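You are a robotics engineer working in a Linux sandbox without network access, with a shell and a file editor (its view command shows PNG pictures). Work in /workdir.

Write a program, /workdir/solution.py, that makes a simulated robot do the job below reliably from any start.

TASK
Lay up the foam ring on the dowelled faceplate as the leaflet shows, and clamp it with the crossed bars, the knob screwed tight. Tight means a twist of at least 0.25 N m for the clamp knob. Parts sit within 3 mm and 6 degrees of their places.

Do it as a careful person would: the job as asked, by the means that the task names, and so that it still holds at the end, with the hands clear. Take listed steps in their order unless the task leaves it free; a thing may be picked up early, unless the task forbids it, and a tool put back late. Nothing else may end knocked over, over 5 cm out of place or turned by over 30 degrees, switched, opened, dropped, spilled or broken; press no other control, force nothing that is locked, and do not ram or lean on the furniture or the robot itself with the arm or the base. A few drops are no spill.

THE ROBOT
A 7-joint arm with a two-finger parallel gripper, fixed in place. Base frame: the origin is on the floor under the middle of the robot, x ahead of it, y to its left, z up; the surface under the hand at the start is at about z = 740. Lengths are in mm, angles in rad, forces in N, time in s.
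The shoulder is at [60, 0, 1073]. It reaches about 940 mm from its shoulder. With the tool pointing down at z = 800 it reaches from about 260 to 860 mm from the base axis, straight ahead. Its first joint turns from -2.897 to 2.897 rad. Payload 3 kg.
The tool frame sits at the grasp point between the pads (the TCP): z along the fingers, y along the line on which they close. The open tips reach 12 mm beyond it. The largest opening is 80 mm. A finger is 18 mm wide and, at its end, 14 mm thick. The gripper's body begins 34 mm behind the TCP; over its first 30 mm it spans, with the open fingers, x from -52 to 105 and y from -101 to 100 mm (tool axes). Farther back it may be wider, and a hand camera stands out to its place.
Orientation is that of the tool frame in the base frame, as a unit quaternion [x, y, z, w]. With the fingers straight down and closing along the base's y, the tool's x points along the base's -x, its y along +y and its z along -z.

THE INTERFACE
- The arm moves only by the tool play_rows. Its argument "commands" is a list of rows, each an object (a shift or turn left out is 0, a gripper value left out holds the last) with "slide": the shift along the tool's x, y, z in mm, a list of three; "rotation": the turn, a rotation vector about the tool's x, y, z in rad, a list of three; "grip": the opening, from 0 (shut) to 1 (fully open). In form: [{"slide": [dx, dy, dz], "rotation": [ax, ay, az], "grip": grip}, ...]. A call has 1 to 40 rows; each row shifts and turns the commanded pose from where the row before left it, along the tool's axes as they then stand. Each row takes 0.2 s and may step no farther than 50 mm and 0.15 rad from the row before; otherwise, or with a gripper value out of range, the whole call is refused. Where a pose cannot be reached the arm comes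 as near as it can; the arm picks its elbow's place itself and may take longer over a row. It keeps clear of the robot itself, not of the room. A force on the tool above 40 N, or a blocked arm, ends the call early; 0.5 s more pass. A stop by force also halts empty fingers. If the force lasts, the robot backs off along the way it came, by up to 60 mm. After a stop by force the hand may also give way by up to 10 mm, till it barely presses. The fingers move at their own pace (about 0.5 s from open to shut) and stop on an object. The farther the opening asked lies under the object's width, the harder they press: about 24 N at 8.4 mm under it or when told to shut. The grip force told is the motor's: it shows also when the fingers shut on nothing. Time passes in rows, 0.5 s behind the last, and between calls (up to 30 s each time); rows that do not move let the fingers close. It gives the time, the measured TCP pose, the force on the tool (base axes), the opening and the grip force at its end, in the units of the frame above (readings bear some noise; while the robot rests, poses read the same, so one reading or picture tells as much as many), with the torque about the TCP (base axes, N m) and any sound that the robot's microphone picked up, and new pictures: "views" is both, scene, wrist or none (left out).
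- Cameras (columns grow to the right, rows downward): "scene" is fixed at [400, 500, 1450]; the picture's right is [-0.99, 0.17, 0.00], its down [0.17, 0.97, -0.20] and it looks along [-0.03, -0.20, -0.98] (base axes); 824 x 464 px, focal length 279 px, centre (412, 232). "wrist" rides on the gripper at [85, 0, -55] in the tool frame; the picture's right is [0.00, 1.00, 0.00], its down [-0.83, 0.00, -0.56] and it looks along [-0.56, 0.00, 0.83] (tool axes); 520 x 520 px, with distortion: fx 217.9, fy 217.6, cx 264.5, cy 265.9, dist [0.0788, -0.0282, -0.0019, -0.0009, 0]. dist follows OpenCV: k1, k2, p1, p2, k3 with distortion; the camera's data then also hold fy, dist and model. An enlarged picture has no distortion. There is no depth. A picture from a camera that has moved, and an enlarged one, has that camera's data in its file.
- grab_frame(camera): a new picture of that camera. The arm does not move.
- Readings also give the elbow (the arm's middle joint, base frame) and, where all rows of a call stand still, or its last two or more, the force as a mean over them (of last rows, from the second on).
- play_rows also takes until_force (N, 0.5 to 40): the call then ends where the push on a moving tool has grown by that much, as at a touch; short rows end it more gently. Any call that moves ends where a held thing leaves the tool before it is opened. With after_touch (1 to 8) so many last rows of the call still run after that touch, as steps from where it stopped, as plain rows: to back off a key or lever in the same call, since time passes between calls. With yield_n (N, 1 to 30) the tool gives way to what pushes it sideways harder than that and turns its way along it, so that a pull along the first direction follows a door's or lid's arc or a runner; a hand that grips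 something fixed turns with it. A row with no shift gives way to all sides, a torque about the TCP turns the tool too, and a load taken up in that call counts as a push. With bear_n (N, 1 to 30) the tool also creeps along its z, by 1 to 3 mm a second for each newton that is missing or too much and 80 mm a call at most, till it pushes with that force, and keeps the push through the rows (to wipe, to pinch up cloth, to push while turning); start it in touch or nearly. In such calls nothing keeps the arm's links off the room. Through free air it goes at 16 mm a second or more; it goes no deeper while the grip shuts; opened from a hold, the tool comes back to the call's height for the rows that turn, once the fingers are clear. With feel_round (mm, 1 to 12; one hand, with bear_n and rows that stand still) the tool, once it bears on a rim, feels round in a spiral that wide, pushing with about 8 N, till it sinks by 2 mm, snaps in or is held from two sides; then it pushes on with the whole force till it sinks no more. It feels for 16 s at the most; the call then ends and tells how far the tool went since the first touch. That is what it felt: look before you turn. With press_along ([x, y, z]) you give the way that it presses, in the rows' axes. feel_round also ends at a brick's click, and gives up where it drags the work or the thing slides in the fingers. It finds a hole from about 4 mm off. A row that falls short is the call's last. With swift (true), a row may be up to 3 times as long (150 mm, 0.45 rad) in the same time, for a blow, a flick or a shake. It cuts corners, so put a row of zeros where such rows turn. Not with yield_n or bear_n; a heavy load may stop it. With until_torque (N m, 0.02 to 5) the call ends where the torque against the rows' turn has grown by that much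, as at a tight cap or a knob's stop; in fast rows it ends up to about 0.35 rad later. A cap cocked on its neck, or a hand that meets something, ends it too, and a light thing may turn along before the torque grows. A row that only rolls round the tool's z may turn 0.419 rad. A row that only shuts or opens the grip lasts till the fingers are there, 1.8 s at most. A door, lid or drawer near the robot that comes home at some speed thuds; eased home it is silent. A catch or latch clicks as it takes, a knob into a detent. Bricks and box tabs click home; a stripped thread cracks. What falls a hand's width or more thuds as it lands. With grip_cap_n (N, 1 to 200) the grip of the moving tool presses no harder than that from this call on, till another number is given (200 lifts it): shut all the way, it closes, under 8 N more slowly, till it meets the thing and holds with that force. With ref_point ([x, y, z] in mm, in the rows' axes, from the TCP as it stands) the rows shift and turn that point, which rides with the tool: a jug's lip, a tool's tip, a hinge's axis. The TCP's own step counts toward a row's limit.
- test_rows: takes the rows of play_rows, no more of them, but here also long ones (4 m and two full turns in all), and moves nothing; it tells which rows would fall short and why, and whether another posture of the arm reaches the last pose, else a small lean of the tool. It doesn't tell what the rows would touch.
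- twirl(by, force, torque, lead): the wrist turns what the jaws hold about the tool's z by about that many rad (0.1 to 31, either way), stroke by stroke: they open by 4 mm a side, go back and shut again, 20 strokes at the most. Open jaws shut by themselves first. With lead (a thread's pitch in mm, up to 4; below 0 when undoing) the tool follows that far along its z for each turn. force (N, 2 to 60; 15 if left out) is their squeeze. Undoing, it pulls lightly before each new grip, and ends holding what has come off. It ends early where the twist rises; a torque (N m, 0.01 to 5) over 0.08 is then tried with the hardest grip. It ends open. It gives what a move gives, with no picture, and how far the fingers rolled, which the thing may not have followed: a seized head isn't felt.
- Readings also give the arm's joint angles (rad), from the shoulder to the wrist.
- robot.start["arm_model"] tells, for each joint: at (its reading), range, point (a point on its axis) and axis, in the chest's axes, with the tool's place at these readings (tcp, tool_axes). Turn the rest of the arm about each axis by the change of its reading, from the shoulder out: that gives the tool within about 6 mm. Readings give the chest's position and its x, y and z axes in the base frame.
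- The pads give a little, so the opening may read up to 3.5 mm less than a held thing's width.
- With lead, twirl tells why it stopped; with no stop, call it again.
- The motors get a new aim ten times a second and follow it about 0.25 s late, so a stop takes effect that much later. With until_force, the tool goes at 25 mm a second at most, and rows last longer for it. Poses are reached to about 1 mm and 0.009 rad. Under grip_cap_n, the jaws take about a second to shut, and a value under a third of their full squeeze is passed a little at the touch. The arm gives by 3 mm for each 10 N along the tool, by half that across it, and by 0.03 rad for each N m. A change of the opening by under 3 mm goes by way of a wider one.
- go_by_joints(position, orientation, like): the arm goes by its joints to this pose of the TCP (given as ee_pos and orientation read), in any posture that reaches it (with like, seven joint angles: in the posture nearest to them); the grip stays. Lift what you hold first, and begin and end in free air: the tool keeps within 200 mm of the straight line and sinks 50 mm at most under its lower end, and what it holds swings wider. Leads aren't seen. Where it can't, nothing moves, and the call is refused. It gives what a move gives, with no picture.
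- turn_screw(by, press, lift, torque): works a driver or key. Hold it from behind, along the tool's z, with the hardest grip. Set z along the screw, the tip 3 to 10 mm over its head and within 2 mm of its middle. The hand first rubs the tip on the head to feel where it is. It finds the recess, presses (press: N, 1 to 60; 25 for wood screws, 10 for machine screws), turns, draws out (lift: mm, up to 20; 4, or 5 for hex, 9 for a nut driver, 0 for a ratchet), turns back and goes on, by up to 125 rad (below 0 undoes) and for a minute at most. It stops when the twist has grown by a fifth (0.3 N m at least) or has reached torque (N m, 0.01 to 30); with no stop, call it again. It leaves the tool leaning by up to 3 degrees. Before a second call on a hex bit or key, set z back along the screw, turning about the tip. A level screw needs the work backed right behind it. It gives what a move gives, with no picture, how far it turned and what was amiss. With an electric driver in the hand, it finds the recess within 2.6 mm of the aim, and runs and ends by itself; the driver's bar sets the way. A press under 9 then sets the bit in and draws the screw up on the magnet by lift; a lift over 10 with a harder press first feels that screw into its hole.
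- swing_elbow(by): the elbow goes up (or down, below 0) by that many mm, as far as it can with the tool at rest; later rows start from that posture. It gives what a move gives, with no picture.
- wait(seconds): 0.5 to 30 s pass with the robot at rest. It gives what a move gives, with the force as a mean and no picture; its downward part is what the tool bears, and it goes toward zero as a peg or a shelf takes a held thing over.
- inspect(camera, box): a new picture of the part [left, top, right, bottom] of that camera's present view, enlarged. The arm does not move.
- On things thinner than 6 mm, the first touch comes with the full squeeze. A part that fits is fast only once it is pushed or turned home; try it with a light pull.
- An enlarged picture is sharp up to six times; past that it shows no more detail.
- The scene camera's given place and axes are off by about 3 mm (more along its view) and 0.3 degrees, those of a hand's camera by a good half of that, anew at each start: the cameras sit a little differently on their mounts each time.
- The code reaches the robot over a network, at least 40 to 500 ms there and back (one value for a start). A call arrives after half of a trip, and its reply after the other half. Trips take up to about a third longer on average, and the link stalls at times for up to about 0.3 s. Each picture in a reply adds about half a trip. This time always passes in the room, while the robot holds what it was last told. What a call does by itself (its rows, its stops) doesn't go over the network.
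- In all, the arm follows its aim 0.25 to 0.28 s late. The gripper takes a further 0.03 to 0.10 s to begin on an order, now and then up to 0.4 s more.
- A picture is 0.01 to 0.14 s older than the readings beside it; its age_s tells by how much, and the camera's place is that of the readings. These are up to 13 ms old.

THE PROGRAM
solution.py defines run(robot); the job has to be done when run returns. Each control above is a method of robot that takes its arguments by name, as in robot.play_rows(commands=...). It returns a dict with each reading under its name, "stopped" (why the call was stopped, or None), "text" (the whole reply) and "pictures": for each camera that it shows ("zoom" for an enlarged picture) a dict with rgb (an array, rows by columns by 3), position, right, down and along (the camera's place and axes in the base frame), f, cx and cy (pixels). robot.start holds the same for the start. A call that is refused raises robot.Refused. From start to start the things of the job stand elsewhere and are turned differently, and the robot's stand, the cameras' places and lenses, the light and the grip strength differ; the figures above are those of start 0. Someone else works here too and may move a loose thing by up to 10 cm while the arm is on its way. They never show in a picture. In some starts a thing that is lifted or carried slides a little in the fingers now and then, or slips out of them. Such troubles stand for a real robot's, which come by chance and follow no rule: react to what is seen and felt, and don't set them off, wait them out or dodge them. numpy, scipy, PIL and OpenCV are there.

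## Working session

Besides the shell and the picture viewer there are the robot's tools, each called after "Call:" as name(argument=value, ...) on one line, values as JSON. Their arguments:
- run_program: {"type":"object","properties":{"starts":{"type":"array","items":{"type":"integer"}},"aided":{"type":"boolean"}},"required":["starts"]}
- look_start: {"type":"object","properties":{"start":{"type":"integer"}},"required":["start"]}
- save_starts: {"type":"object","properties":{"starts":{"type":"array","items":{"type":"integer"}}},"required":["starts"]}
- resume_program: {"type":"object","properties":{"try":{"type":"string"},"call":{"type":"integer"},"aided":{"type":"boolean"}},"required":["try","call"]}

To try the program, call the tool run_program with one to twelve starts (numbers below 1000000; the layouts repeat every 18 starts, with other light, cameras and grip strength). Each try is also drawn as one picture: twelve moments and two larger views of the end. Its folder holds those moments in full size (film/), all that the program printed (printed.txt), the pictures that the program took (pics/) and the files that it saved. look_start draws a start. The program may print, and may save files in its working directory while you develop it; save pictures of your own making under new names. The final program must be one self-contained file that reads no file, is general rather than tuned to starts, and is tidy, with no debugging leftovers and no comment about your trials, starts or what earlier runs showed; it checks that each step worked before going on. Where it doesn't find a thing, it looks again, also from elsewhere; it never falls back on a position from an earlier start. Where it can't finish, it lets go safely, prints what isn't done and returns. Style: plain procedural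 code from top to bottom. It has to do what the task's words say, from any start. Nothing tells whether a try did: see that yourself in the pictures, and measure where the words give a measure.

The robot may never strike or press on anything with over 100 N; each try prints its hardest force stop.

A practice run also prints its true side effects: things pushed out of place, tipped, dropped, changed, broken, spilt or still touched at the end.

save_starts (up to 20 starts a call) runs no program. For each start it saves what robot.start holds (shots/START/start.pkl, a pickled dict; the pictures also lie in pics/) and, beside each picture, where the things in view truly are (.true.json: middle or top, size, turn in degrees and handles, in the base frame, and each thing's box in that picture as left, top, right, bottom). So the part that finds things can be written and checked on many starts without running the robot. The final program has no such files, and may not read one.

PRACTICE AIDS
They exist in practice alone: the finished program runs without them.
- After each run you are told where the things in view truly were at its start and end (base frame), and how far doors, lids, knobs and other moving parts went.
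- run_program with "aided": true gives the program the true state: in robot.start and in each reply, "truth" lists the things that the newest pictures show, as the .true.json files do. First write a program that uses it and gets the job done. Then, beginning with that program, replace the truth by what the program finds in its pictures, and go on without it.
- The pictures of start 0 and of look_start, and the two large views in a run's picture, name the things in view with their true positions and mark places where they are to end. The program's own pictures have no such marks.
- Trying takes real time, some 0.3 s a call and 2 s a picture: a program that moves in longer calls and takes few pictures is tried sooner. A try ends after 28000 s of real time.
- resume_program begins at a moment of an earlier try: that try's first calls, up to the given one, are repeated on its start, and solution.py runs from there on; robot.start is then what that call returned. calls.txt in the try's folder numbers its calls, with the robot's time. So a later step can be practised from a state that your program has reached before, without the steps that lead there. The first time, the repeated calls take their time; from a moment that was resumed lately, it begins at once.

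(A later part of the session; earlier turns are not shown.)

```bash
cd /workdir; cat src/c_vision.py
```

```text
# ---------------------------------------------------------------- pictures

def make_view(picture, on_hand):
    """An undistorted picture with its camera, its colour gradients and the mask of what the hand leaves free."""
    placed = pose(picture['position'])
    placed[:3, :3] = Rotation.from_matrix(np.c_[picture['right'], picture['down'], picture['along']]).as_matrix()
    rgb = np.asarray(picture['rgb'], np.float32)
    smooth = cv2.GaussianBlur(rgb / np.median(rgb), (0, 0), 0.8)
    view = dict(given=placed, camera=placed @ job['mount'] if on_hand else placed, f=picture['f'],
                centre=np.array([picture['cx'], picture['cy']]) - 0.5, log=np.log(cv2.GaussianBlur(rgb, (0, 0), 0.7) + 3),
                dx=cv2.Sobel(smooth, cv2.CV_32F, 1, 0) / 8, dy=cv2.Sobel(smooth, cv2.CV_32F, 0, 1) / 8,
                free=np.zeros(rgb.shape[:2], np.float32), solids=placed_parts())
    view['noise'] = max(0.003, float(np.median(np.linalg.norm(view['dx'], axis=2))))
    view['free'][2:-2, 2:-2] = 1
    if on_hand:
        view['free'][max(0, int(picture['cy'] + 0.78 * picture['f'])):] = 0
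        for low, high in finger_boxes(job['reading']['opening']):
            pixels = project(view, apply(tool_now(), corners(np.subtract(low, 1), np.add(high, 1))))[0]
            cv2.fillConvexPoly(view['free'], cv2.convexHull(np.round(pixels).astype(np.int32)), 0)
    return view


def take_view(points=None):
    """A picture from the hand's camera, enlarged to these points."""
    box = [0, 0, 520, 520]
    if points is not None:
        seen = (apply(inverse(tool_now()), points) - CAMERA_PLACE) @ CAMERA_AXES.T
        pixels = np.clip(265 + 222 * seen[:, :2] / np.maximum(seen[:, 2:], 10), 0, (520, 455))
        half = np.clip(np.ptp(pixels, axis=0).max() / 2 + 8, 45, 260)
        centre = np.clip((pixels.min(0) + pixels.max(0)) / 2, half, 520 - half)
        box = [int(v) for v in (*(centre - half), *(centre + half))]
    return make_view(job['robot'].inspect(camera='wrist', box=box)['pictures']['zoom'], True)


def surroundings(kind, where, margin):
    points = apply(where, EDGES[kind][::5, :3])
    return np.vstack([points + shift for shift in margin * np.vstack([np.eye(3)[:2], -np.eye(3)[:2]])])


def project(view, points, camera=None):
    camera = view['camera'] if camera is None else camera
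    seen = (points - camera[:3, 3]) @ camera[:3, :3]
    depth = np.maximum(seen[..., 2], 1.0)
    return view['centre'] + view['f'] * seen[..., :2] / depth[..., None], depth


def eye_of(view):
    return view['camera'][:3, 3]


def along_ray(eye, points, z):
    """Where the lines of sight through these points meet the level plane at z."""
    return eye + (points - eye) * (z - eye[2]) / (points[..., 2:] - eye[2])


def sample(image, pixels):
    pixels = np.clip(pixels, -9, 9999).astype(np.float32)
    return cv2.remap(image, pixels[..., 0], pixels[..., 1], cv2.INTER_LINEAR)


def on_plane(view, image, grid, z):
    """The image as it lies on the level plane at z, at the grid's points."""
    return sample(image, project(view, np.dstack([grid, np.full(grid.shape[:2], z)]))[0])


def make_grid(centre, half, cell):
    steps = np.arange(-np.ceil(half / cell), np.ceil(half / cell) + 1) * cell
    return np.stack(np.meshgrid(centre[0] + steps, centre[1] + steps), -1)


# ---------------------------------------------------------------- fitting a shape to the edges in a picture

def open_edges(view, kind, where):
    """The shape's edge samples that none of the picture's solids hides."""
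    points = apply(where, EDGES[kind][:, :3])
    sight = eye_of(view) - points
    rays = points + sight / np.linalg.norm(sight, axis=1)[:, None] * np.arange(3.0, 130, 4)[:, None, None]
    hidden = np.zeros(len(points), bool)
    for other, place in view['solids']:
        hidden |= (solid_distance(other, place, rays) < 0.5).any(1)
    return EDGES[kind][~hidden]


def match_edges(view, edges, where, span):
    """For each visible sample of the edges: the picture's best edge within span mm, and how far off it lies."""
    if len(edges) < 8:
        return None
    axes = where[:3, :3].T
    points = apply(where, edges[:, :3])
    sight = eye_of(view) - points
    sight /= np.linalg.norm(sight, axis=1)[:, None]
    side, cap = (edges[:, 6:9] @ axes * sight).sum(1), (edges[:, 9:12] @ axes * sight).sum(1)
    facing = np.where(edges[:, 11] == 0, np.abs(side) < 0.066, np.maximum(side, cap) > 0.1)
    pixels, depth = project(view, points)
    seen = facing & (depth > 15) & (sample(view['free'], pixels[None])[0] > 0.9)
    if seen.sum() < 8:
        return None
    pixels, scale = pixels[seen], view['f'] / depth[seen]
    along = project(view, points[seen] + 0.2 * edges[seen, 3:6] @ axes)[0] - pixels
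    along /= np.linalg.norm(along, axis=1)[:, None] + 1e-9
    across = np.c_[-along[:, 1], along[:, 0]]
    reach = np.maximum(span * scale, 1.5)
    steps = np.linspace(-1, 1, 2 * int(np.clip(reach.max(), 8, 40)) + 1)
    probes = pixels[:, None] + across[:, None] * (reach[:, None] * steps)[..., None]
    dx, dy = sample(view['dx'], probes), sample(view['dy'], probes)
    slope = [np.linalg.norm(dx * d[:, :1, None] + dy * d[:, 1:, None], axis=2) for d in (across, along)]
    strength = (slope[0] - 0.7 * slope[1]) * sample(view['free'], probes)
    peaks = (strength[:, 1:-1] >= strength[:, :-2]) & (strength[:, 1:-1] >= strength[:, 2:])
    best = 1 + np.argmax(peaks * np.sqrt(np.maximum(strength[:, 1:-1], 0)) * np.exp(-steps[1:-1] ** 2), axis=1)
    row = np.arange(len(best))
    before, peak, after = (strength[row, best + i] for i in (-1, 0, 1))
    between = np.clip((after - before) / (2 * (2 * peak - before - after) + 1e-9), -0.5, 0.5)
    off = (steps[best] + between * (steps[1] - steps[0])) * reach
    found = peaks[row, best - 1] & (peak > 2.5 * view['noise'])
    return dict(seen=seen, points=edges[seen, :3][found], pixels=(pixels + across * off[:, None])[found],
                across=across[found], spread=np.maximum(0.35 * span * scale, 0.5)[found],
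                agrees=found & (np.abs(off) < np.maximum(0.6 * scale, 0.9)))


def edge_misfit(view, match, where, camera=None):
    pixels = project(view, apply(where, match['points']), camera)[0]
    return ((pixels - match['pixels']) * match['across']).sum(1) / match['spread']


def robust_solve(misfit, values, leeway):
    """A few steps of least squares that ignore outliers; each value is held to zero within its leeway."""
    free = np.flatnonzero(leeway)
    nudges = np.eye(len(values))[free] * leeway * 1e-3
    values = values.copy()
    for _ in range(3):
        errors = misfit(values)
        slopes = np.array([(misfit(values + nudge) - errors) / 1e-3 for nudge in nudges])
        weighted = slopes / (1 + errors ** 2)
        step = np.linalg.solve(weighted @ slopes.T + np.eye(len(free)), weighted @ errors + values[free] / leeway[free])
        values[free] -= step * leeway[free]
    return values


def fit_shape(view, kind, guess, leeway, spans=(5, 3, 2, 1.2, 0.8)):
    """Fits the pose, free by leeway (shifts and turns, z up). Gives it with the share of edges met."""
    before, values, where = flat(*middle(kind, guess), yaw_of(guess)), np.zeros(6), guess
    after, edges = inverse(before) @ guess, open_edges(view, kind, guess)
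    for span in spans:
        match = match_edges(view, edges, where, span)
        if match is None or len(match['points']) < 8:
            return where, 0.0
        values = robust_solve(lambda v: edge_misfit(view, match, before @ pose(v[:3], v[3:]) @ after),
                              values, np.array(leeway, float))
        where = before @ pose(values[:3], values[3:]) @ after
    return where, edges_met(view, kind, where)


def edges_met(view, kind, where):
    match = match_edges(view, open_edges(view, kind, where), where, 1.0)
    least = 0.25 * np.count_nonzero(EDGES[kind][:, 11])
    return 0.0 if match is None else match['agrees'].sum() / max(len(match['agrees']), least)


def fit_lying(view, kind, guess, spans=(5, 3, 2, 1.2, 0.8)):
    """Fits a loose part at the guess's height and tilt and, unless it is plainly upright on the table, also freed."""
    where, met = fit_shape(view, kind, guess, (10, 10, 0, 0, 0, 0.2), spans)
    if kind == 'knob' and met < 0.85:
        other, other_met = fit_shape(view, kind, turned_over(eye_of(view), where), (10, 10, 0, 0, 0, 0.2), spans)
        if other_met > met + 0.08:
            where, met = other, other_met
    if not is_plain_upright(kind, where) or kind not in ROUNDS and 0.3 < met < 0.85:
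        other, other_met = fit_shape(view, kind, where, (8, 8, 4, 0.15, 0.15, 0.15), spans)
        if other_met > met + 0.08 and above_table(kind, other) > -5:
            where, met = other, other_met
    return where, met


def turned_over(eye, knob):
    """The knob's pose the other way up, with its star on the same line of sight."""
    other = knob @ pose((0, 0, -HEIGHT['knob']), (np.pi, 0, 0))
    stars = [apply(where, (0, 0, -KNOB_STAR / 2)) for where in (knob, other)]
    return shifted(other, along_ray(eye, stars[0], stars[1][2]) - stars[1])


# ---------------------------------------------------------------- finding things

def grey_of(view, grid):
    """The table's colour: the median of the duller half of what lies at the grid's points."""
    colours = on_plane(view, view['log'], grid, job['table'])[on_plane(view, view['free'], grid, job['table']) > 0.9]
    tint = np.linalg.norm(colours - colours.mean(1, keepdims=True), axis=1)
    return np.median(colours[tint <= np.median(tint)], axis=0)


def colour_map(view, kind, grey):
    """For each pixel, from 0 to 1: how much it looks like this kind of part."""
    colours = view['log'] - grey
    red, blue = colours[..., 0] - colours[..., 1], colours[..., 2] - colours[..., 1]
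    saturation = np.hypot(red, blue)
    if kind == 'knob':
        return np.clip((-0.4 - colours.mean(2)) / 0.25, 0, 1) * np.clip((0.35 - saturation) / 0.1, 0, 1)
    if kind == 'washer':
        return np.clip((0.2 - saturation) / 0.05, 0, 1) * np.clip((colours.mean(2) + 0.7) / 0.2, 0, 1)
    hue, least, most = COLOURS[kind]
    off_hue = np.abs((np.degrees(np.arctan2(blue, red)) - hue + 180) % 360 - 180)
    width = 20 if kind in ('plain', 'prop', 'plate') else 30
    return np.clip(np.minimum((width - off_hue) / 8, np.minimum(saturation / least - 0.8, 1.2 - saturation / most) / 0.25), 0, 1)


def best_places(score, count, least, apart):
    peaks = np.argwhere((score == ndimage.maximum_filter(score, apart)) & (score > least))
    return sorted(map(tuple, peaks), key=lambda index: -score[index])[:count]


def outline_guesses(view, kind, colour, grid, bottom, top):
    """Poses at which the part's outline fits the patches that have its colour both at its top and at its foot."""
    cell = grid[0, 1, 0] - grid[0, 0, 0]
    free = np.minimum(on_plane(view, view['free'], grid, top), on_plane(view, view['free'], grid, bottom + 3))
    filled = np.minimum(on_plane(view, colour, grid, top), on_plane(view, colour, grid, bottom + 3))
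    filled = filled * free + 0.25 * (1 - free)
    patch = make_grid((0, 0), (ROUNDS.get(kind) or (120 if kind == 'plate' else 100)) + 15, cell)
    turns = np.radians(np.arange(0, 360 if kind in SEGMENTS else 180 if kind in BARS else 1, 5))
    scores = []
    for turn in turns:
        own = patch @ flat(0, 0, 0, turn)[:2, :2] + own_middle(kind)[:2]
        distance = outline_distance(kind, own[..., 0], own[..., 1])
        inside, border = distance < -1, (distance > 2) & (distance < 14)
        scores.append(cv2.filter2D(filled, -1, (inside / inside.sum() - border / border.sum()).astype(np.float32)))
    scores = np.array(scores)
    return [flat(*grid[index], top, turns[scores[:, index[0], index[1]].argmax()]) @ pose(-own_middle(kind))
            for index in best_places(scores.max(0), 6, 0.4, int(50 / cell))]


def ring_guesses(view, kind, centre, half, top):
    """Poses at which the picture shows the round part's rim with the hole inside it."""
    grid = make_grid(centre, half, 1.25)
    shade = cv2.GaussianBlur(on_plane(view, view['log'].mean(2), grid, top), (0, 0), 0.7)
    dx, dy = cv2.Sobel(shade, cv2.CV_32F, 1, 0) / 8, cv2.Sobel(shade, cv2.CV_32F, 0, 1) / 8
    score = on_plane(view, view['free'], grid, top)
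    for radius in (ROUNDS[kind], STUD_HOLE):
        total = np.zeros_like(shade)
        for angle in np.arange(24) * np.pi / 12:
            x, y, _ = direction(angle).astype(np.float32)
            slope = np.clip(np.abs(dx * x + dy * y) - 0.7 * np.abs(dy * x - dx * y), 0, 0.03) / 0.03
            total += np.roll(slope, (-round(radius * y / 1.25), -round(radius * x / 1.25)), (0, 1))
        score = score * total / 24
    return [flat(*grid[index], top) for index in best_places(score, 8, 0.12, 15)]


def colour_share(view, kind, colour, where):
    """How much of the visible top face, or of a toppled part's core, has the part's colour."""
    own = make_grid(own_middle(kind), 100 if kind not in ROUNDS else 20, 4.0).reshape(-1, 2)
    own = own[(outline_distance(kind, *own.T) < -3) & (np.hypot(*own.T) > 8)]
    depth = HEIGHT[kind] * np.resize((0.3, 0.5, 0.7), len(own)) * is_toppled(kind, where)
    pixels = project(view, apply(where, np.c_[own, -depth]))[0][None]
    free = sample(view['free'], pixels)
    return (sample(colour, pixels) * free).sum() / max(free.sum(), 0.6 * len(own))


def upright_guesses(view, kind, colour, centre, half, level):
    """Rough poses of parts of this kind that stand upright at that level."""
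    if kind == 'washer':
        return ring_guesses(view, kind, centre, half, level + HEIGHT[kind])
    return outline_guesses(view, kind, colour, make_grid(centre, half, 3.0), level, level + HEIGHT[kind])


def is_look_alike(view, kind, points):
    """Tells whether the picture shows a known loose part of this kind's colour at most of these points."""
    alike = [part for part in job['parts'] if COLOURS.get(part['kind'], part['kind']) == COLOURS.get(kind, kind)]
    return any(np.mean(solid_distance(part['kind'], part['pose'], along_ray(eye_of(view), points, part['pose'][2, 3])) < 8) > 0.7
               for part in alike)


def ways_to_lie(kind):
    """How the part may lie after a fall, as (roll, pitch)."""
    if kind in ROUNDS:
        return [(0, pitch) for pitch in ((0.8, np.pi / 2, np.pi) if kind == 'knob' else (0.4, 0.8, 1.2, np.pi / 2))]
    turns = [(0.25, 0), (0, 0.25), (0.5, 0), (0, 0.5), (0.5, 0.5), (0.5, -0.5), (0, 1.0)]
    turns.append((np.pi / 2, 0) if kind in BARS else (0, np.pi / 2))
    return [(sign * roll, sign * pitch) for roll, pitch in turns for sign in (-1, 1)]


def tilted_guesses(view, kind, colour, centre, half):
    """Rough poses at which the part, toppled or leaning on something, fits the patches of its colour."""
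    own = POINTS[kind].mean(0)
    grid, size = make_grid(centre, half, 3.0), np.linalg.norm(POINTS[kind] - own, axis=1).max()
    patches = cv2.GaussianBlur(on_plane(view, colour * view['free'], grid, job['table'] + 20), (0, 0), size / 8)
    guesses = []
    for index in best_places(patches, 8, 0.2, int(size / 3)):
        place, fits = np.r_[grid[index], job['table'] + 20], []
        if is_look_alike(view, kind, place[None]):
            continue
        yaws = np.arange(24) * np.pi / 12
        for (roll, pitch), yaw, level in itertools.product(ways_to_lie(kind), yaws, levels_near(place)):
            turned = flat(0, 0, 0, yaw) @ pose(turn=(roll, pitch, 0)) @ pose(-own)
            guess = shifted(turned, along_ray(eye_of(view), place, level - apply(turned, POINTS[kind])[:, 2].min()))
            if colour_share(view, kind, colour, guess) > 0.6:
                fits.append(fit_shape(dict(view, solids=[]), kind, guess, (10, 10, 0, 0, 0, 0.2), (10, 5, 2.5)))
        guesses += [where for where, _ in sorted(fits, key=lambda fit: -fit[1])[:15]]
    return guesses


def levels_near(place):
    """The heights at which a part may have come to rest round this place."""
    tops = {job['table'] + 23 * round((where[2, 3] - job['table']) / 23) for _, where in solids_near(place)}
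    return sorted(tops | {job['table']})


def could_rest(kind, where):
    """Tells whether the part so placed is neither sunk into another thing nor, beside the plate, in the air."""
    points, place = apply(where, POINTS[kind]), middle(kind, where)
    gaps = np.min([points[:, 2] - job['table']] + [solid_distance(*solid, points) for solid in solids_near(place)], axis=0)
    return np.mean(gaps < -5) < 0.05 and (gaps.min() < 5 or is_over_plate(place, 20)) and within_table(place) > -150


def fallen_fits(view, kind, colour, centre, half):
    """Fits, as (pose, share of edges met), of a part that has fallen on its side, on another part or on the plate."""
    guesses = tilted_guesses(view, kind, colour, centre, half)
    for level in {job['table'] + 23, job['plate'][2, 3] + DOWEL_HEIGHT, *levels_near(job['plate'][:3, 3])}:
        guesses += upright_guesses(view, kind, colour, centre, half, level)
    fits = [fit_lying(dict(view, solids=solids_near(middle(kind, guess))), kind, guess) for guess in guesses]
    return [(where, met - 0.06) for where, met in fits
            if met > 0.66 and could_rest(kind, where) and not is_look_alike(view, kind, apply(where, POINTS[kind]))
            and not any(apart(kind, where, mirage) < 6 for mirage in job['mirages'])]


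def find_parts(view, kind, centre, half, fallen):
    """The poses of the loose parts of this kind within half of the centre, if asked also of a fallen one."""
    colour = colour_map(view, kind, job['grey'])
    fits = [fit_lying(view, kind, guess) for guess in upright_guesses(view, kind, colour, centre, half, job['table'])]
    fits = [(where, met) for where, met in fits if is_open_table(view, middle(kind, where))]
    if fallen:
        others = [fit for fit in fallen_fits(view, kind, colour, centre, half) if colour_share(view, kind, colour, fit[0]) > 0.6]
        fits += sorted(others, key=lambda fit: -fit[1])[:1]
    found = []
    for where, met in sorted(fits, key=lambda fit: -fit[1]):
        if (met > 0.6 and colour_share(view, kind, colour, where) > 0.6
                and not any(overlap(kind, where, other) for other in found)):
            found.append(where)
    return found


def overlap(kind, a, b):
    """Tells whether these two poses of a part take up much the same room."""
    return np.mean(solid_distance(kind, a, apply(b, POINTS[kind])) < 6) > 0.3


def is_open_table(view, place):
    """Tells whether the picture shows the table at this place, rather than the plate or the leaflet."""
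    if job['leaflet'] is not None:
        ends = apply(inverse(job['leaflet']), [eye_of(view), place])
        behind = ends[:, 0] - LEAFLET_SLOPE * ends[:, 2]
        if behind[1] > 0 and abs(np.interp(0, behind, ends[:, 1])) < LEAFLET_HALF:
            return False
    return not is_over_plate(place, 5) and polar(place)[0] < 1000


def find_leaflet(view):
    """Finds the leaflet's foot, a long straight step up to white, and turns the plate's frame to point its x there."""
    own = np.stack(np.meshgrid(np.arange(210.0, 420, 2), np.arange(-440.0, 441, 4)), -1)
    best, plates = 0.2, [job['plate'] @ flat(0, 0, 0, quarter * np.pi / 2) for quarter in range(4)]
    for plate, skew in itertools.product(plates, np.linspace(-0.08, 0.08, 17)):
        if plate[:3, 0] @ direction(polar(plate[:3, 3])[1]) < 0:
            continue
        frame = plate @ flat(0, 0, -PLATE_HEIGHT, skew)
        grid = own @ frame[:2, :2].T + frame[:2, 3]
        colours = on_plane(view, view['log'], grid, job['table']) - job['grey']
        free, light = on_plane(view, view['free'], grid, job['table']), colours.mean(2)
        white = (np.ptp(colours, axis=2) < 0.2) & (light > 0.1)
        step = np.clip((light[:, 5:] - light[:, :-5]) / 0.15, 0, 1) * white[:, 5:]
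        plain = np.linalg.norm(colours[:, 5:] - colours[:, :-5], axis=2) < 0.1
        score = ndimage.uniform_filter1d((step - 0.5 * plain) * free[:, 5:] * free[:, :-5], int(LEAFLET_HALF / 2), 0,
                                         mode='constant')
        if score.max() > best:
            row, column = np.unravel_index(score.argmax(), score.shape)
            best, job['plate'], job['leaflet'] = score.max(), plate, frame @ pose((*own[row, column + 2], 0))
```

```bash
cd /workdir; cat src/d_plate.py src/e_plan.py
```

```text
# ---------------------------------------------------------------- the faceplate and the table

def plate_guesses(view):
    grid = make_grid((300, 0), 800, 6.0)
    near = grid[np.hypot(*(grid - (500, 0)).transpose(2, 0, 1)) < 600][None, ::5]
    colour = colour_map(view, 'plate', grey_of(view, near))
    top = job['table'] + PLATE_HEIGHT
    return [guess for guess in outline_guesses(view, 'plate', colour, grid, top - 8, top)
            if 300 < polar(guess[:3, 3])[0] < 750]


def plate_stand(plate, turn, pitch, distance, aside):
    """The pose for looking at the plate with the wrist turned and pitched so, from that far off and that far aside."""
    tool = tool_down((0, 0, 0), polar(plate[:3, 3])[1] + turn, pitch)
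    focus = CAMERA_PLACE + np.array([aside, -0.15 * distance, distance]) @ CAMERA_AXES
    return shifted(tool, plate[:3, 3] + 70 * UP - apply(tool, focus))


def fit_plate(view, guess):
    """Fits the plate by its rim, and then its turn by the dowels' tips."""
    rim = fit_shape(view, 'rim', guess, (30, 30, 10, 0, 0, 0), (20, 10, 5, 2, 1))[0]
    shade = view['log'][..., 1]
    turns = np.radians(np.arange(-45, 45, 0.5))
    tips = np.array([apply(rim @ flat(0, 0, 0, turn), np.c_[DOWELS, np.full(8, DOWEL_HEIGHT)]) for turn in turns])
    light = cv2.GaussianBlur(shade, (0, 0), 4) - cv2.GaussianBlur(shade, (0, 0), 9)
    score = np.minimum(sample(light, project(view, tips)[0]), 0.15).sum(1)
    fits = [fit_shape(view, 'plate', rim @ flat(0, 0, 0, turns[index[0]]), (3, 3, 4, 0.01, 0.01, 0.05), (3, 2, 1.2, 0.8))
            for index in best_places(score, 4, -9, 7)]
    where = max(fits, key=lambda fit: fit[1])[0]
    return where, edges_met(view, 'tips', where)


def calibrate(views, fits):
    """Solves for the plate's pose and the camera's seat on its mount, from views all round the plate."""
    first = flat(*fits[0][:3, 3], yaw_of(fits[0]))
    values = np.zeros(10)
    for span in (2.0, 1.2, 0.8):
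        matches = [match_edges(view, EDGES['plate'], fit, span) for view, fit in zip(views, fits)]

        def misfit(v):
            plate, mount = first @ flat(*v[:4]), pose(v[4:7], v[7:])
            return np.concatenate([edge_misfit(view, match, plate, view['given'] @ mount)
                                   for view, match in zip(views, matches)])

        for _ in range(4):
            values = robust_solve(misfit, values, np.array([20, 20, 20, 0.1, 1.5, 1.5, 2, 0.002, 0.002, 0.002]))
    job['plate'], job['mount'] = first @ flat(*values[:4]), pose(values[4:7], values[7:])
    job['table'] = job['plate'][2, 3] - PLATE_HEIGHT
    for view in views:
        view['camera'] = view['given'] @ job['mount']
    return min(edges_met(view, 'tips', job['plate']) for view in views)


def measure_plate(guess):
    views, fits = [], []
    for stand in PLATE_STANDS:
        go_to(plate_stand(guess, *stand), opening=80)
        view = take_view(surroundings('plate', guess, 20))
        where, met = fit_plate(view, guess)
        if met > 0.5:
            views.append(view)
            fits.append(where)
            guess = flat(*where[:3, 3], yaw_of(where))
        elif not views:
            return False
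    if len(views) < 5 or calibrate(views, fits) < 0.5:
        return False
    ring = arc_edge(job['plate'][:3, 3], PLATE_RADIUS + 25, 200)[None, :, :2]
    job['grey'] = np.median([grey_of(view, ring) for view in views], axis=0)
    return True


def look_over(place, height):
    """A wide picture of the table round this place, from about that height."""
    radius, azimuth = polar(place)
    tool = np.clip(radius - 0.25 * height + 70, 400, 660) * direction(azimuth) + SHOULDER
    go_to(tool_down((*tool[:2], job['table'] + height - 70), azimuth, 0.2), opening=80)
    return take_view()


def locate_plate():
    """Finds the plate in the scene camera's picture, or else by looking round with the hand's camera."""
    for azimuth in (None, 0.0, 0.8, -0.8, None):
        if azimuth is None:
            view = make_view(job['robot'].grab_frame(camera='scene')['pictures']['scene'], False)
        else:
            view = look_over(SHOULDER + 500 * direction(azimuth), 430)
        if any(measure_plate(guess) for guess in plate_guesses(view)[:2]):
            return True
    return False


def follow_plate():
    """Looks whether the plate is where it was, and measures it anew if not. Tells whether its place is known."""
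    before = job['plate']
    view = look_over(before[:3, 3], 330)
    if edges_met(view, 'plate', before) > 0.5:
        return True
    fits = [fit_shape(view, 'rim', shifted(before, (x, y, 0)), (30, 30, 0, 0, 0, 0), (20, 10, 5, 2, 1))
            for x, y in itertools.product(range(-120, 121, 20), repeat=2)]
    if not measure_plate(max(fits, key=lambda fit: fit[1])[0]):
        return False
    turned = [job['plate'] @ flat(0, 0, 0, quarter * np.pi / 2) for quarter in range(4)]
    job['plate'] = min(turned, key=lambda plate: angle_between(plate, before))
    return True


def steps_left():
    return STEPS[len(job['placed']):]


def kinds_left():
    return list(dict.fromkeys(steps_left()))


def update_parts(view, centre, half):
    """Brings the list of loose parts up to date with what this picture shows round the centre."""
    eye = eye_of(view)
    for kind in kinds_left():
        known = [part for part in job['parts'] if part['kind'] == kind]
        fallen = job['stretch'] is not None and kind == steps_left()[0] and kind in missing_kinds()
        for where in find_parts(view, kind, centre, half, fallen):
            same = [part for part in known if overlap(kind, part['pose'], where)]
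            if not same:
                job['parts'].append(dict(kind=kind, failures=0, pose=where, seen_from=eye))
            elif is_plain_upright(kind, same[0]['pose']) or edges_met(view, kind, where) > edges_met(view, kind, same[0]['pose']):
                same[0].update(pose=where, seen_from=eye)
        for part in known:
            points = apply(part['pose'], EDGES[kind][:, :3])
            in_sight = sample(view['free'], project(view, points)[0][None]).mean() > 0.85
            gone = colour_share(view, kind, colour_map(view, kind, job['grey']), part['pose']) < 0.5
            if part['seen_from'] is not eye and in_sight and (gone or edges_met(view, kind, part['pose']) < 0.3):
                forget(part)


def forget(part):
    job['parts'] = [other for other in job['parts'] if other is not part]


def missing_kinds():
    found = [part['kind'] for part in job['parts']]
    return [kind for kind in kinds_left() if found.count(kind) < steps_left().count(kind)]


def survey(enough):
    """Looks over the table, from high up and then from nearer, till enough() holds."""
    places = [(90, 0, 420), (90, 400, 420), (90, -400, 420)]
    places += [(ahead, side, 300) for ahead in (200, -40) for side in (0, 270, -270, 520, -520)]
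    for ahead, side, height in places:
        place = apply(job['plate'], (ahead, side, 0))
        view = look_over(place, height)
        if job['leaflet'] is None and side == 0:
            find_leaflet(view)
        update_parts(view, place, 0.95 * height)
        if enough():
            return True
    return False


# ---------------------------------------------------------------- planning

def stack_points():
    return np.vstack([apply(where, POINTS[kind]) for kind, where in placed_parts() + [('plate', job['plate'])]])


def everything_but(part):
    """Points on the plate, what is on it, the leaflet and the other loose parts."""
    points = [apply(other['pose'], POINTS[other['kind']]) for other in job['parts'] if other is not part]
    return np.vstack(points + [stack_points(), apply(job['leaflet'], POINTS['leaflet'])])


def obstacles(part, where):
    points = everything_but(part)
    return points[np.linalg.norm(points - middle(part['kind'], where), axis=1) < 260]


def within_table(place):
    """How far the place lies inside the stretch of the table over which the kit was laid out."""
    return cv2.pointPolygonTest(job['stretch'], tuple(place[:2]), True)


def hand_clearance(tool, opening, points):
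    own = apply(inverse(tool), points)
    own = own[(np.abs(own - (25, 0, -80)) < (110, 130, 130)).all(1)]
    least = apply(tool, HAND_CORNERS)[:, 2].min() - job['table'] - 6
    if apply(tool, corners((-9, -opening / 2 - 14, 12), (9, opening / 2 + 14, 12)))[:, 2].min() < job['table']:
        return 0.0
    for low, high in HAND_BOXES + finger_boxes(opening):
        outside = np.maximum(np.maximum(low - own, own - high), 0)
        least = min(least, np.sqrt((outside ** 2).sum(1).min(initial=1e4)))
    return least


def grip_width(kind):
    return SEGMENTS[kind][0] - RING_INNER + 0.6 if kind in SEGMENTS else 2 * ROUNDS.get(kind, BAR_HALF_WIDTH)


def grasps(kind):
    """The ways to hold the part, as (awkwardness, the tool's pose in the part's frame)."""
    z = GRASP_HEIGHT[kind]
    if kind in SEGMENTS:
        radius = (SEGMENTS[kind][0] + RING_INNER - 0.6) / 2
        holds = [(2 * angle ** 2 / 0.3, radius * direction(angle) + z * UP, angle + side * np.pi / 2)
                 for angle in np.linspace(-0.56, 0.56, 9) for side in (-1, 1)]
    elif kind in BARS:
        holds = [(abs(offset - 42) / 20, offset * direction(yaw) + z * UP, yaw)
                 for offset in (37, 42, 49, 56) for yaw in (0, np.pi)]
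    else:
        holds = [(0.0, z * UP, yaw) for yaw in np.arange(24) * np.pi / 12]
    pitches = (0.0,) if kind == 'knob' else (0.0, -0.1, 0.1) if kind == 'washer' else PITCHES
    return [(cost + 4 * abs(pitch), tool_down(place, yaw, pitch)) for cost, place, yaw in holds for pitch in pitches]


def free_seats(kind, where):
    """The poses, in the plate's frame, in which this part may be laid; a round one as it is turned now."""
    if kind in SEGMENTS:
        turns = np.arange(4) * np.pi / 2 + (0 if kind == 'cream' else np.pi / 4)
        seats = [flat(0, 0, SEAT[kind], turn) for turn in turns]
        return [seat for seat in seats if not any(np.allclose(seat, taken) for _, taken in job['placed'])]
    if kind in BARS:
        return [flat(0, 0, SEAT[kind], turn + (kind == 'plain') * np.pi / 2) for turn in (0, np.pi)]
    return [flat(0, 0, SEAT[kind], turn) for turn in np.arange(8) * np.pi / 4 + yaw_of(inverse(job['plate']) @ where)]


def seat_for(kind, where, grasp):
    """The free seat that the arm reaches most easily with this grasp, or None."""
    best, least = None, np.inf
    for seat in free_seats(kind, where):
        tool = job['plate'] @ seat @ grasp
        strain = abs(wrist_turn(tool) - np.mean(YAW_RANGE))
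        if strain < least and all(in_reach(at_height(tool, job['plate'][2, 3] + z)) for z in (90, 190)):
            best, least = seat, strain
    return best


def room_to_pick(part, tool, points):
    """The hand's clearance in this grasp of the part; none where the arm cannot go there and lift."""
    spare = 15.0 * part['failures']
    if not (in_reach(tool, spare) and in_reach(raised(tool, 140), spare)):
        return 0.0
    return hand_clearance(tool, grip_width(part['kind']) + APPROACH_GAP, points)


def plan_pick(part, where=None):
    """The best grasp of the part that the arm reaches, there and at a seat, with the hand clear: (cost, grasp)."""
    kind, where = part['kind'], part['pose'] if where is None else where
    best, points = (np.inf, None), obstacles(part, where)
    for cost, grasp in sorted(grasps(kind), key=lambda option: option[0]):
        if cost >= best[0] or is_toppled(kind, where):
            break
        tool = where @ grasp
        room = room_to_pick(part, tool, points)
        cost += 0.3 * max(0.0, 14 - room) + 0.5 * (not in_reach(tool, 15 * part['failures'] + 15)) + 4 * lean_of(tool)
        if room > 3.5 and cost < best[0] and seat_for(kind, where, grasp) is not None:
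            best = (cost, grasp)
    return best


def slide_is_free(part, shift):
    """Tells whether the part can slide by this shift, clear of all else and within the stretch of the table in use."""
    kind, points = part['kind'], obstacles(part, shifted(part['pose'], shift / 2))
    rooms = [solid_distance(kind, shifted(part['pose'], share * shift), points).min(initial=99)
             for share in np.linspace(0, 1, 6)]
    end = middle(kind, part['pose']) + shift
    return min(rooms) > min(6.0, rooms[0] - 0.5) and within_table(end) > 15


def press_spots(kind, where):
    if is_toppled(kind, where):
        points = apply(where, POINTS[kind])
        return [points[points[:, 2] > points[:, 2].max() - 1.5].mean(0)]
    if kind in SEGMENTS:
        return apply(where, [(SEGMENTS[kind][0] + RING_INNER) / 2 * direction(angle) for angle in (0, -0.35, 0.35)])
    return apply(where, [(offset, 0, 0) for offset in ((-32, 32, -60, 60) if kind in BARS else (0,))])


def plan_press(spots, yaw, shift, points, spare=5.0):
    """A pose in which the shut fingers' tips rest on one of the spots and can go on by this shift, or None."""
    for lean, spot, turn in itertools.product((0.0, 0.2, 0.4, 0.6, -0.42, 0.8), spots, (0, 6, 1, -1, 5, 7, 2, -2, 4, 8, 3, -3)):
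        tool = tool_down(spot, yaw + turn * np.pi / 6, lean) @ pose((9 * np.sign(lean), 0, -12))
        ways = [shifted(tool, share * shift) for share in (0, 0.5, 1)]
        if (all(in_reach(way, spare) and in_reach(raised(way, 140), spare) for way in ways)
                and all(hand_clearance(way, 0.0, points) > 5 for way in ways)):
            return tool
    return None


def side_grasps(part, where):
    """The ways open to hold a toppled round part so that pitching the hand tilts it: (the hand's pitch, grasp)."""
    kind = part['kind']
    points = np.vstack([obstacles(part, where), apply(where, POINTS[kind])])
    yaws = np.arctan2(where[1, 2], where[0, 2]) + np.arange(0, 2 * np.pi, np.pi if lean_of(where) > 0.2 else np.pi / 4)
    rolls, depths = ((0.0, 0.25, -0.25), (14, 61, 38)) if kind == 'prop' else ((0.0,), (7,))
    for rise, roll, depth, pitch, yaw in itertools.product((0, 6), rolls, depths, SIDE_PITCHES, yaws):
        spot, rolled = apply(where, (0, 0, -depth)), pose(turn=roll * direction(yaw))
        spot[2] = max(spot[2], job['table'] + 17)
        tool = shifted(rolled, spot) @ tool_down(max(rise, 26 * abs(roll)) * UP, yaw, pitch)
        if room_to_pick(part, tool, points) > 3.5:
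            yield pitch, inverse(where) @ tool


def on_table(kind, held, tool):
    return raised(tool, -above_table(kind, tool @ held))


def righting_pitch(kind, held, goal):
    """The hand's pitch that sets the held part on the table with about that tilt, as (miss, pitch), or None."""
    tools = {pitch: tool_down((0, 0, 0), 0, pitch) for pitch in np.arange(-0.9, 1.4, 0.03)}
    for miss, pitch in sorted((abs(tilt_of(kind, tool @ held) - goal), pitch) for pitch, tool in tools.items()):
        if miss < STEADY[kind] and hand_clearance(on_table(kind, held, tools[pitch]), 60, np.zeros((0, 3))) > 4:
            return max(miss, 0.1), pitch
    return None


def free_spots(part):
    """Places on the table with room round them, the roomiest first."""
    places = make_grid(job['plate'][:2, 3], 720, 30.0).reshape(-1, 2)
    places = np.array([place for place in places if within_table(place) > 40 and 330 < polar(place)[0] < 700])
    rooms = KDTree(everything_but(part)[:, :2]).query(places)[0]
    return [places[index] for index in np.argsort(-rooms)[:25] if rooms[index] > 40]


def set_down_poses(part, held, pitch, spots):
    """The poses in which the hand, so pitched, can set the held part down on one of these spots."""
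    kind = part['kind']
    for spot in spots:
        points = obstacles(part, flat(*spot, job['table']))
        for turn in np.array((0, 1, -1, 2, -2, 3, -3)) * 0.5 + 2.4 * (pitch > 0.3):
            tool = on_table(kind, held, tool_down((*spot, 0), polar(spot)[1] + turn, pitch))
            if (in_reach(tool, 25) and in_reach(raised(tool, 180), 25) and hand_clearance(tool, 60, points) > 4
                    and solid_distance(kind, tool @ held, points).min(initial=99) > 20):
                yield tool


def plan_righting(part, where, spots):
    """A grasp of the toppled part and the tool's pose in which it then stands on one of the spots, or None.

    A knob that lies upside down is first brought onto its rim."""
    goal = np.pi / 2 if tilt_of(part['kind'], where) > 2.2 else 0.0
    holds = [grasp for _, grasp in itertools.islice(side_grasps(part, where), 60)]
    options = [(righting_pitch(part['kind'], inverse(grasp), goal), grasp) for grasp in holds]
    for (_, pitch), grasp in sorted((option for option in options if option[0]), key=lambda option: option[0][0]):
        for tool in set_down_poses(part, inverse(grasp), pitch, spots):
            return grasp, tool
    return None


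def plan_moving(part, spots):
    """A grasp of the toppled part and the tool's pose for laying it where it can then be stood up, or None."""
    for pitch, grasp in itertools.islice(side_grasps(part, part['pose']), 2):
        for tool in set_down_poses(part, inverse(grasp), pitch, spots[:8]):
            if plan_righting(part, tool @ inverse(grasp), spots[:8]) is not None:
                return grasp, tool
    return None


def pick_cost(part, where):
    if part['kind'] in ROUNDS and is_toppled(part['kind'], where):
        return 0.0 if any(side_grasps(part, where)) else np.inf
    return plan_pick(part, where)[0]


def plan_slide(part):
    """A shift that brings the part to where it can be picked, with the pose for pressing on it, or None.

    A segment or bar that stands on its edge is tipped over by such a shift."""
    kind, where = part['kind'], part['pose']
    toppled, spots = is_toppled(kind, where), press_spots(kind, where)
    tipping = toppled and kind not in ROUNDS
    angles = np.arctan2(-where[1, 2], -where[0, 2]) + np.array([0, np.pi]) if tipping else np.arange(16) * np.pi / 8
    best, least = None, np.inf
    for distance, angle in itertools.product((35,) if tipping else (15, 28, 45, 70, 100, 140), angles):
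        shift = distance * direction(angle)
        if distance / 30 < least - 1e-6 and slide_is_free(part, shift):
            cost = distance / 30 + (0.0 if tipping else pick_cost(part, shifted(where, shift)))
            if cost < least:
                shift = min(distance, 35 if toppled else 140) * direction(angle)
                points = obstacles(part, shifted(where, shift / 2))
                tool = plan_press(spots, polar(spots[0])[1], shift, points, 5 + 15.0 * part['failures'])
                if tool is not None:
                    best, least = (shift, tool), cost
    return best
```

```bash
cd /workdir; cat src/f_act.py
```

```text
# ---------------------------------------------------------------- picking up

def creep(target, step, force):
    """Moves slowly to the target, but stops at a touch of that force. Tells whether it got there."""
    return follow([target], step, until_force=force)


def other_readings(part):
    """The poses that would have looked much like the part's own from where it was last seen."""
    kind, where, eye = part['kind'], part['pose'], part['seen_from']
    place = middle(kind, where)
    poses = [turned_over(eye, where)] if kind == 'knob' else []
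    if not is_plain_upright(kind, where):
        poses += [shifted(where, along_ray(eye, place, place[2] + rise) - place) for rise in (-24, -16, -8, 8, 16, 24)]
        poses.append(flat(*along_ray(eye, place, job['table'] + HEIGHT[kind]), yaw_of(where)) @ pose(-own_middle(kind)))
    return poses


def look_closely(part):
    """Measures the part from where the hand is. If it is no longer there, looks round for it."""
    kind = part['kind']
    view = take_view(surroundings(kind, part['pose'], 25))
    view['solids'] = solids_near(middle(kind, part['pose']), part)
    others = [fit_lying(view, kind, guess) for guess in other_readings(part)]
    fits = [(where, met - 0.03) for where, met in others if could_rest(kind, where)]
    where, met = max(fits + [fit_lying(view, kind, part['pose'])], key=lambda fit: fit[1])
    if met > 0.55 and colour_share(view, kind, colour_map(view, kind, job['grey']), where) > 0.5:
        part.update(pose=where, seen_from=eye_of(view))
        return True
    distrust(part)
    return False


def distrust(part):
    """Takes the part's pose for a mistake and looks for the part again."""
    forget(part)
    job['mirages'].append(part['pose'])
    search_near(middle(part['kind'], part['pose']))


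def search_near(place):
    update_parts(look_over(place, 330), place, 280)


def slide(part, shift, tool):
    """Draws the part along the table under the light touch of the shut fingers."""
    before = part['pose']
    if not go_to(raised(tool, HOVER), opening=0):
        part['failures'] += 1
        return
    if not look_closely(part) or apart(part['kind'], before, part['pose']) > 5:
        return
    if creep(raised(tool, 5), 4.0, 4) and not creep(raised(tool, -5), 1.0, 3):
        pressed = raised(job['aim'], -1.0)
        follow([pressed, shifted(pressed, shift)], 5.0, until_force=14)
    follow([raised(tool_now(), HOVER)])
    part['pose'] = shifted(part['pose'], (tool_now()[:3, 3] - tool[:3, 3]) * (1, 1, 0))
    search_near(middle(part['kind'], part['pose']))


def slide_free(part):
    """Slides the part toward where it can be picked. Tells whether there was a way to try."""
    plan = plan_slide(part)
    if plan is not None:
        slide(part, *plan)
    return plan is not None


def descend(tool):
    return creep(backed(tool, 22), 4.0, 6) and creep(backed(tool, 3), 3.0, 6) and creep(tool, 1.5, 6)


def has_slipped():
    return 'left the tool' in (job['reading']['stopped'] or '')


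def is_holding(kind):
    return abs(job['reading']['opening'] - grip_width(kind)) < 4.5 and not has_slipped()


def first_hold(part, tool):
    """How the part sits in the fingers while it still lies there. Notes by how much fit_held misjudges its distance."""
    kind, now = part['kind'], inverse(tool_now())
    held = shifted(now @ part['pose'], (0, -apply(now, tool[:3, 3])[1], 0))
    view, job['misjudged'] = take_view(), np.zeros(3)
    where, met = fit_shape(view, kind, tool_now() @ held, (1.5, 1.5, 0, 0, 0, 0.03), (2, 1.2, 0.8, 0.6))
    if met > 0.7 and tilt_of(kind, where) < 0.01:
        held = now @ where
        seen = fit_held(view, kind, held)
        if seen is not None and apart(kind, seen, held) < 6:
            job['misjudged'] = middle(kind, seen) - middle(kind, held)
    return held


def pick(part, grasp):
    """Takes up the part. Gives its pose in the tool's frame, or None."""
    kind, opening = part['kind'], grip_width(part['kind']) + APPROACH_GAP
    before = part['pose']
    if not go_to(backed(before @ grasp, HOVER), opening=opening):
        part['failures'] += 1
        return None
    if not look_closely(part) or apart(kind, before, part['pose']) > 3:
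        return None
    tool = part['pose'] @ grasp
    if descend(tool):
        set_grip(0)
        if is_holding(kind):
            forget(part)
            return first_hold(part, tool)
        set_grip(opening)
    part['failures'] += 0.5
    follow([backed(tool_now(), HOVER)])
    search_near(middle(kind, part['pose']))
    return None


def set_down(kind, tools):
    """Sets the held part on the table, in the first of these poses that the tool reaches. Gives where it let go."""
    for tool in tools:
        if go_to(raised(tool, HOVER), hanging=HEIGHT[kind]):
            if creep(raised(tool, 8), 4.0, 4):
                creep(raised(tool, -4), 1.0, 3)
            break
        if not is_holding(kind):
            break
    tool = tool_now()
    let_go(kind)
    return tool


def stand_up(part):
    """Stands a toppled round part up, or lays it where there is room for that. Tells whether there was a way to try."""
    kind, spots = part['kind'], free_spots(part)
    if kind not in ROUNDS or not is_toppled(kind, part['pose']):
        return False
    plan = plan_righting(part, part['pose'], spots) or plan_moving(part, spots)
    held = None if plan is None else pick(part, plan[0])
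    if held is not None:
        part['pose'] = set_down(kind, [plan[1], part['pose'] @ plan[0]]) @ held
        job['parts'].append(part)
        search_near(middle(kind, part['pose']))
    return plan is not None


# ---------------------------------------------------------------- laying on

def entry_height(kind):
    """How far above its seat the part is when its hole meets the pin's tip."""
    depth = HEIGHT[kind] / 2 if kind == 'blue' else HEIGHT[kind]
    return (DOWEL_HEIGHT if kind in SEGMENTS else STUD_HEIGHT) + depth - SEAT[kind]


def release_height(kind, tool):
    """How far above its seat the part must be let go, since the hand cannot pass the stud."""
    points = stack_points()
    for height in np.arange(0.5, entry_height(kind)):
        if hand_clearance(raised(tool, height), grip_width(kind) + RELEASE_GAP, points) > 2:
            return height
    return entry_height(kind)


def slid_poses(kind, held):
    """The poses that the part may have slid to between the pads."""
    for along, down, pitch in itertools.product(range(-16, 17, 4), (-4, 0, 4, 8, 12), (0, -0.1, 0.1, -0.22, 0.22)):
        if kind in SEGMENTS:
            yield pose((0, 0, down), (0, pitch, 0)) @ held @ flat(0, 0, 0, along / 85)
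        else:
            yield pose((along, 0, down), (0, pitch, 0)) @ held


def fit_held(view, kind, held):
    """How the part sits in the fingers, or None if the picture doesn't show it there."""
    tool, view = shifted(tool_now(), tool_now()[:3, :3] @ job['misjudged']), dict(view, solids=[])
    leeway, spans = (2, 2, 1, 0.02, 0.02, 0.03), (3, 2, 1.2, 0.8, 0.6)
    where, met = fit_shape(view, kind, tool @ held, leeway, spans)
    if met < 0.8 or apart(kind, where, tool @ held) > 4:
        rough = [fit_shape(view, kind, tool @ slid, (3, 3, 3, 0.05, 0.05, 0.05), (3, 1.5))
                 for slid in slid_poses(kind, held)]
        for guess, _ in sorted(rough, key=lambda fit: -fit[1])[:8]:
            other, other_met = fit_shape(view, kind, guess, leeway, spans[1:])
            if other_met > met + 0.02:
                where, met = other, other_met
    return inverse(tool) @ where if met > 0.6 else None


def plate_in_place(view):
    """Tells whether the picture shows the plate where it is held to be, and follows a slight shift."""
    where, met = fit_shape(view, 'plate', job['plate'], (3, 3, 0, 0, 0, 0.03), (3, 2, 1.2, 0.8))
    if met > 0.55 and apart('plate', where, job['plate']) > 1.2:
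        job['plate'] = where
    return met > 0.4


def tool_at_seat(kind, seat, held):
    return job['plate'] @ seat @ inverse(held)


def line_up(kind, tool, held):
    """Brings the held part's middle just over its pins, by short steps that each correct the last."""
    point = middle(kind, held)
    for height in (9, 5, 3, 2.2, 1.6, 2.2, 1.6, 2.2):
        if not creep(raised(tool, entry_height(kind) + height), 3.0, 5):
            return False
        if height < 4 and np.linalg.norm((apply(tool_now(), point) - apply(tool, point))[:2]) < 0.45:
            break
    return True


def lower_onto_pins(kind, tool, outward):
    """Lowers the held part over its pins, feeling round where it sticks. Tells whether it may now be let go."""
    entry, end = tool[2, 3] + entry_height(kind), tool[2, 3] + release_height(kind, tool)
    for nudge in NUDGES:
        way = shifted(tool, (*nudge, 0))
        if any(nudge):
            follow([raised(job['aim'], 2), at_height(way, job['aim'][2, 3] + 2)], 2.0)
        if tool_now()[2, 3] > entry - 4:
            creep(at_height(way, entry - 6), 1.5, 4)
        if tool_now()[2, 3] < entry - 4 and is_holding(kind):
            creep(at_height(shifted(way, outward), end), 2.0, 6)
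        if tool_now()[2, 3] < end + 3 or not is_holding(kind):
            break
    return tool_now()[2, 3] < end + 3 and is_holding(kind)


def set_on_thread(tool):
    creep(raised(job['aim'], -14), 1.0, 3)
    return tool_now()[2, 3] < tool[2, 3] + entry_height('knob') - 2


def turn_knob():
    """Turns the knob down its thread. Tells whether the twist rose to the torque asked for."""
    for _ in range(6):
        reply = job['robot'].twirl(by=25, force=15, torque=KNOB_TORQUE, lead=THREAD_PITCH)
        note(reply)
        if reply['stopped']:
            return 'torque' in reply['stopped']
    return False


def reach_knob(seat):
    """Brings the open fingers round the knob that stands on the stud. Tells whether that worked."""
    view = take_view(surroundings('knob', job['plate'] @ seat, 30))
    fits = [fit_shape(view, 'knob', raised(job['plate'] @ seat, z), (1, 1, 3, 0, 0, 0)) for z in range(0, 17, 4)]
    where, met = max(fits, key=lambda fit: fit[1])
    tool = tool_down(where[:3, 3] + GRASP_HEIGHT['knob'] * UP, polar(where[:3, 3])[1] + np.mean(YAW_RANGE))
    return met > 0.55 and go_to(raised(tool, HOVER), opening=grip_width('knob') + APPROACH_GAP) and descend(tool)


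def screw_tight(seat):
    """Screws the knob down, taking a new grip if need be. Tells whether it is tight and stands on the washer."""
    for _ in range(3):
        if not is_holding('knob') and not reach_knob(seat):
            return False
        tight = turn_knob()
        let_go('knob')
        if tight and is_seated('knob', seat):
            return True
    return False


def sits_well(kind, held):
    """Tells whether the part is held so that it can be laid on, and the knob so that it can be turned."""
    if kind == 'knob':
        return np.linalg.norm(apply(held, (0, 0, -14))[:2]) < 2.0 and lean_of(held) < 0.04
    return True


def bring_onto_pins(kind, held, seat):
    """Carries the held part to its seat. Gives how it is held, and whether it is on its pins, ready to be let go."""
    for _ in range(5):
        above = raised(tool_at_seat(kind, seat, held), entry_height(kind) + (16 if kind in SEGMENTS else 26))
        if not go_to(above, hanging=HEIGHT[kind]) or not is_holding(kind):
            break
        view = take_view()
        measured = fit_held(view, kind, held)
        if measured is None:
            break
        moved, held = apart(kind, measured, held), measured
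        view['solids'].append((kind, tool_now() @ held))
        if not plate_in_place(view) or not sits_well(kind, held):
            break
        if moved > 5:
            continue
        outward = (job['plate'] @ seat)[:3, 0] * (kind in SEGMENTS)
        tool = shifted(tool_at_seat(kind, seat, held), 0.2 * outward)
        if line_up(kind, tool, held):
            if set_on_thread(tool) if kind == 'knob' else lower_onto_pins(kind, tool, 0.8 * outward):
                return held, True
        if not is_holding(kind):
            break
        follow([at_height(job['aim'], above[2, 3])], 10.0)
    return held, False


def let_go(kind):
    set_grip(grip_width(kind) + RELEASE_GAP)
    follow([raised(job['aim'], 20)], 10.0)
    follow([raised(job['aim'], 45)] * 3)


def put_back(part, held):
    set_down(part['kind'], [part['pose'] @ inverse(held)])


def ease_outward(kind, seat, side, hung, depth):
    """Presses lightly on a segment and draws it outward on its dowels, beside one that hangs over that seat."""
    where, height = job['plate'] @ seat, 40 if hung is seat else 0
    angles = (0.52 * side, 0.6 * side, 0.0) if kind == 'cream' else (0.0,)
    spots = apply(where, [(SEGMENTS[kind][0] - 12) * direction(angle) for angle in angles])
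    points = np.vstack([stack_points()] + [apply(raised(job['plate'] @ hung, 25), POINTS[kind])] * (hung is not seat))
    tool = plan_press(spots, yaw_of(where), height * UP, points[points[:, 2] > where[2, 3] + 5])
    if tool is None or not go_to(raised(tool, height + 12), opening=0):
        return
    creep(raised(tool, -4), 1.5, 2.5)
    pressed, outward = raised(job['aim'], -depth), 4 * where[:3, 0]
    follow([pressed, shifted(pressed, outward), shifted(pressed, outward + 8 * UP)], 1.5)
    follow([at_height(tool, job['plate'][2, 3] + 165)] * 3)


def settle(kind, seat):
    """Frees a segment that hangs on a neighbour's edge or sticks on the way down. Tells whether it then sits."""
    neighbours = [other for name, other in job['placed'] if name == kind and angle_between(seat, other) < 2]
    for side, depth in ((1, 1.5), (-1, 2.5), (1, 3.5), (-1, 3.5)):
        for other in neighbours:
            ease_outward(kind, other, np.sign(yaw_of(inverse(other) @ seat)), seat, depth)
        ease_outward(kind, seat, side, seat, depth)
        if is_seated(kind, seat):
            return True
    return False


def seen_on_seat(kind, seat):
    view = take_view()
    plate_in_place(dict(view, solids=view['solids'] + [(kind, job['plate'] @ seat)]))
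    where, met = fit_shape(view, kind, job['plate'] @ seat, (0.7, 0.7, 2, 0.015, 0.015, 0.015), (3, 2, 1.2, 0.8))
    off = np.linalg.norm(middle(kind, where) - middle(kind, job['plate'] @ seat))
    return met > 0.55 and off < 3.0 and apart(kind, where, job['plate'] @ seat) < 5


def is_seated(kind, seat):
    """Tells whether the part is seen on its seat, from where the hand is or else from above the plate."""
    if seen_on_seat(kind, seat):
        return True
    go_to(plate_stand(job['plate'], 0.0, 0.3, 215, 0), opening=80)
    return seen_on_seat(kind, seat)


def finish_seating(kind, seat):
    """Leaves the part that is on its pins in its final place. Tells whether that worked."""
    if kind == 'knob':
        return screw_tight(seat)
    return is_seated(kind, seat) or kind in SEGMENTS and settle(kind, seat)


def fetch(kind):
    """Takes up a part of this kind, after sliding one free if need be. Gives (part, its seat, how it is held)."""
    for _ in range(14):
        if kind in missing_kinds():
            survey(lambda: kind not in missing_kinds())
        parts = [part for part in job['parts'] if part['kind'] == kind]
        parts = [part for part in parts if is_over_plate(middle(kind, part['pose']), 0)] or parts
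        plans = [plan for plan in ((*plan_pick(part), part) for part in parts) if plan[1] is not None]
        if plans:
            _, grasp, part = max(plans, key=lambda plan: plan[0])
            held = pick(part, grasp)
            if held is not None:
                return part, seat_for(kind, part['pose'], grasp), held
        elif not any(stand_up(part) or slide_free(part) for part in parts):
            doubtful = [part for part in parts if not is_plain_upright(kind, part['pose'])]
            if not doubtful:
                break
            distrust(doubtful[0])
    return None, None, None


def fell_on_pins(kind, seat):
    """Tells whether a part that is no longer in the fingers is seen on its pins."""
    go_to(plate_stand(job['plate'], 0.0, 0.3, 215, 0), opening=80)
    view = take_view(surroundings('plate', job['plate'], 20))
    heights = np.arange(0, entry_height(kind), 4.0)
    fits = [fit_shape(view, kind, raised(job['plate'] @ seat, z), (1, 1, 3, 0.05, 0.05, 0.02), (3, 2, 1.2, 0.8))
            for z in heights]
    return max(met for _, met in fits) > 0.65


def do_step(kind):
    """Lays one part of this kind on the plate. Tells whether it sits there."""
    for _ in range(5):
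        part, seat, held = fetch(kind)
        if part is None:
            return False
        job['carried'] = (part, held)
        held, on_pins = bring_onto_pins(kind, held, seat)
        job['carried'], place = None, tool_now()[:3, 3]
        if on_pins:
            if kind != 'knob':
                let_go(kind)
        elif is_holding(kind):
            put_back(part, held)
        else:
            let_go(kind)
            on_pins = fell_on_pins(kind, seat)
        if on_pins:
            if not finish_seating(kind, seat):
                return False
            job['placed'].append((kind, seat))
            return True
        if not follow_plate():
            return False
        search_near(place)
        search_near(middle(kind, part['pose']))
    return False


def look_round():
    """Finds the plate, the leaflet and the parts. Tells whether the work can begin."""
    if not locate_plate():
        return False
    survey(lambda: job['leaflet'] is not None and not missing_kinds())
    if job['leaflet'] is None:
        return False
    points = apply(inverse(job['leaflet']), everything_but(None))
    low, high = points.min(0), points.max(0) * (0, 1, 0)
    job['stretch'] = cv2.convexHull(apply(job['leaflet'], corners(low, high))[:, :2].astype(np.float32))
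    return True


def run(robot):
    job.update(robot=robot, table=TABLE_GUESS, mount=np.eye(4), leaflet=None, stretch=None, parts=[], placed=[],
               mirages=[], carried=None)
    note(robot.start)
    try:
        if look_round():
            while steps_left() and do_step(steps_left()[0]):
                pass
    except robot.Refused as refusal:
        print('A call was refused:', refusal)
        if job['carried']:
            put_back(*job['carried'])
    follow([at_height(job['aim'], max(job['aim'][2, 3], travel_height(60)))])
    print('Not done: ' + ', '.join(steps_left()) if steps_left() else 'The ring is laid up and clamped tight.')
```

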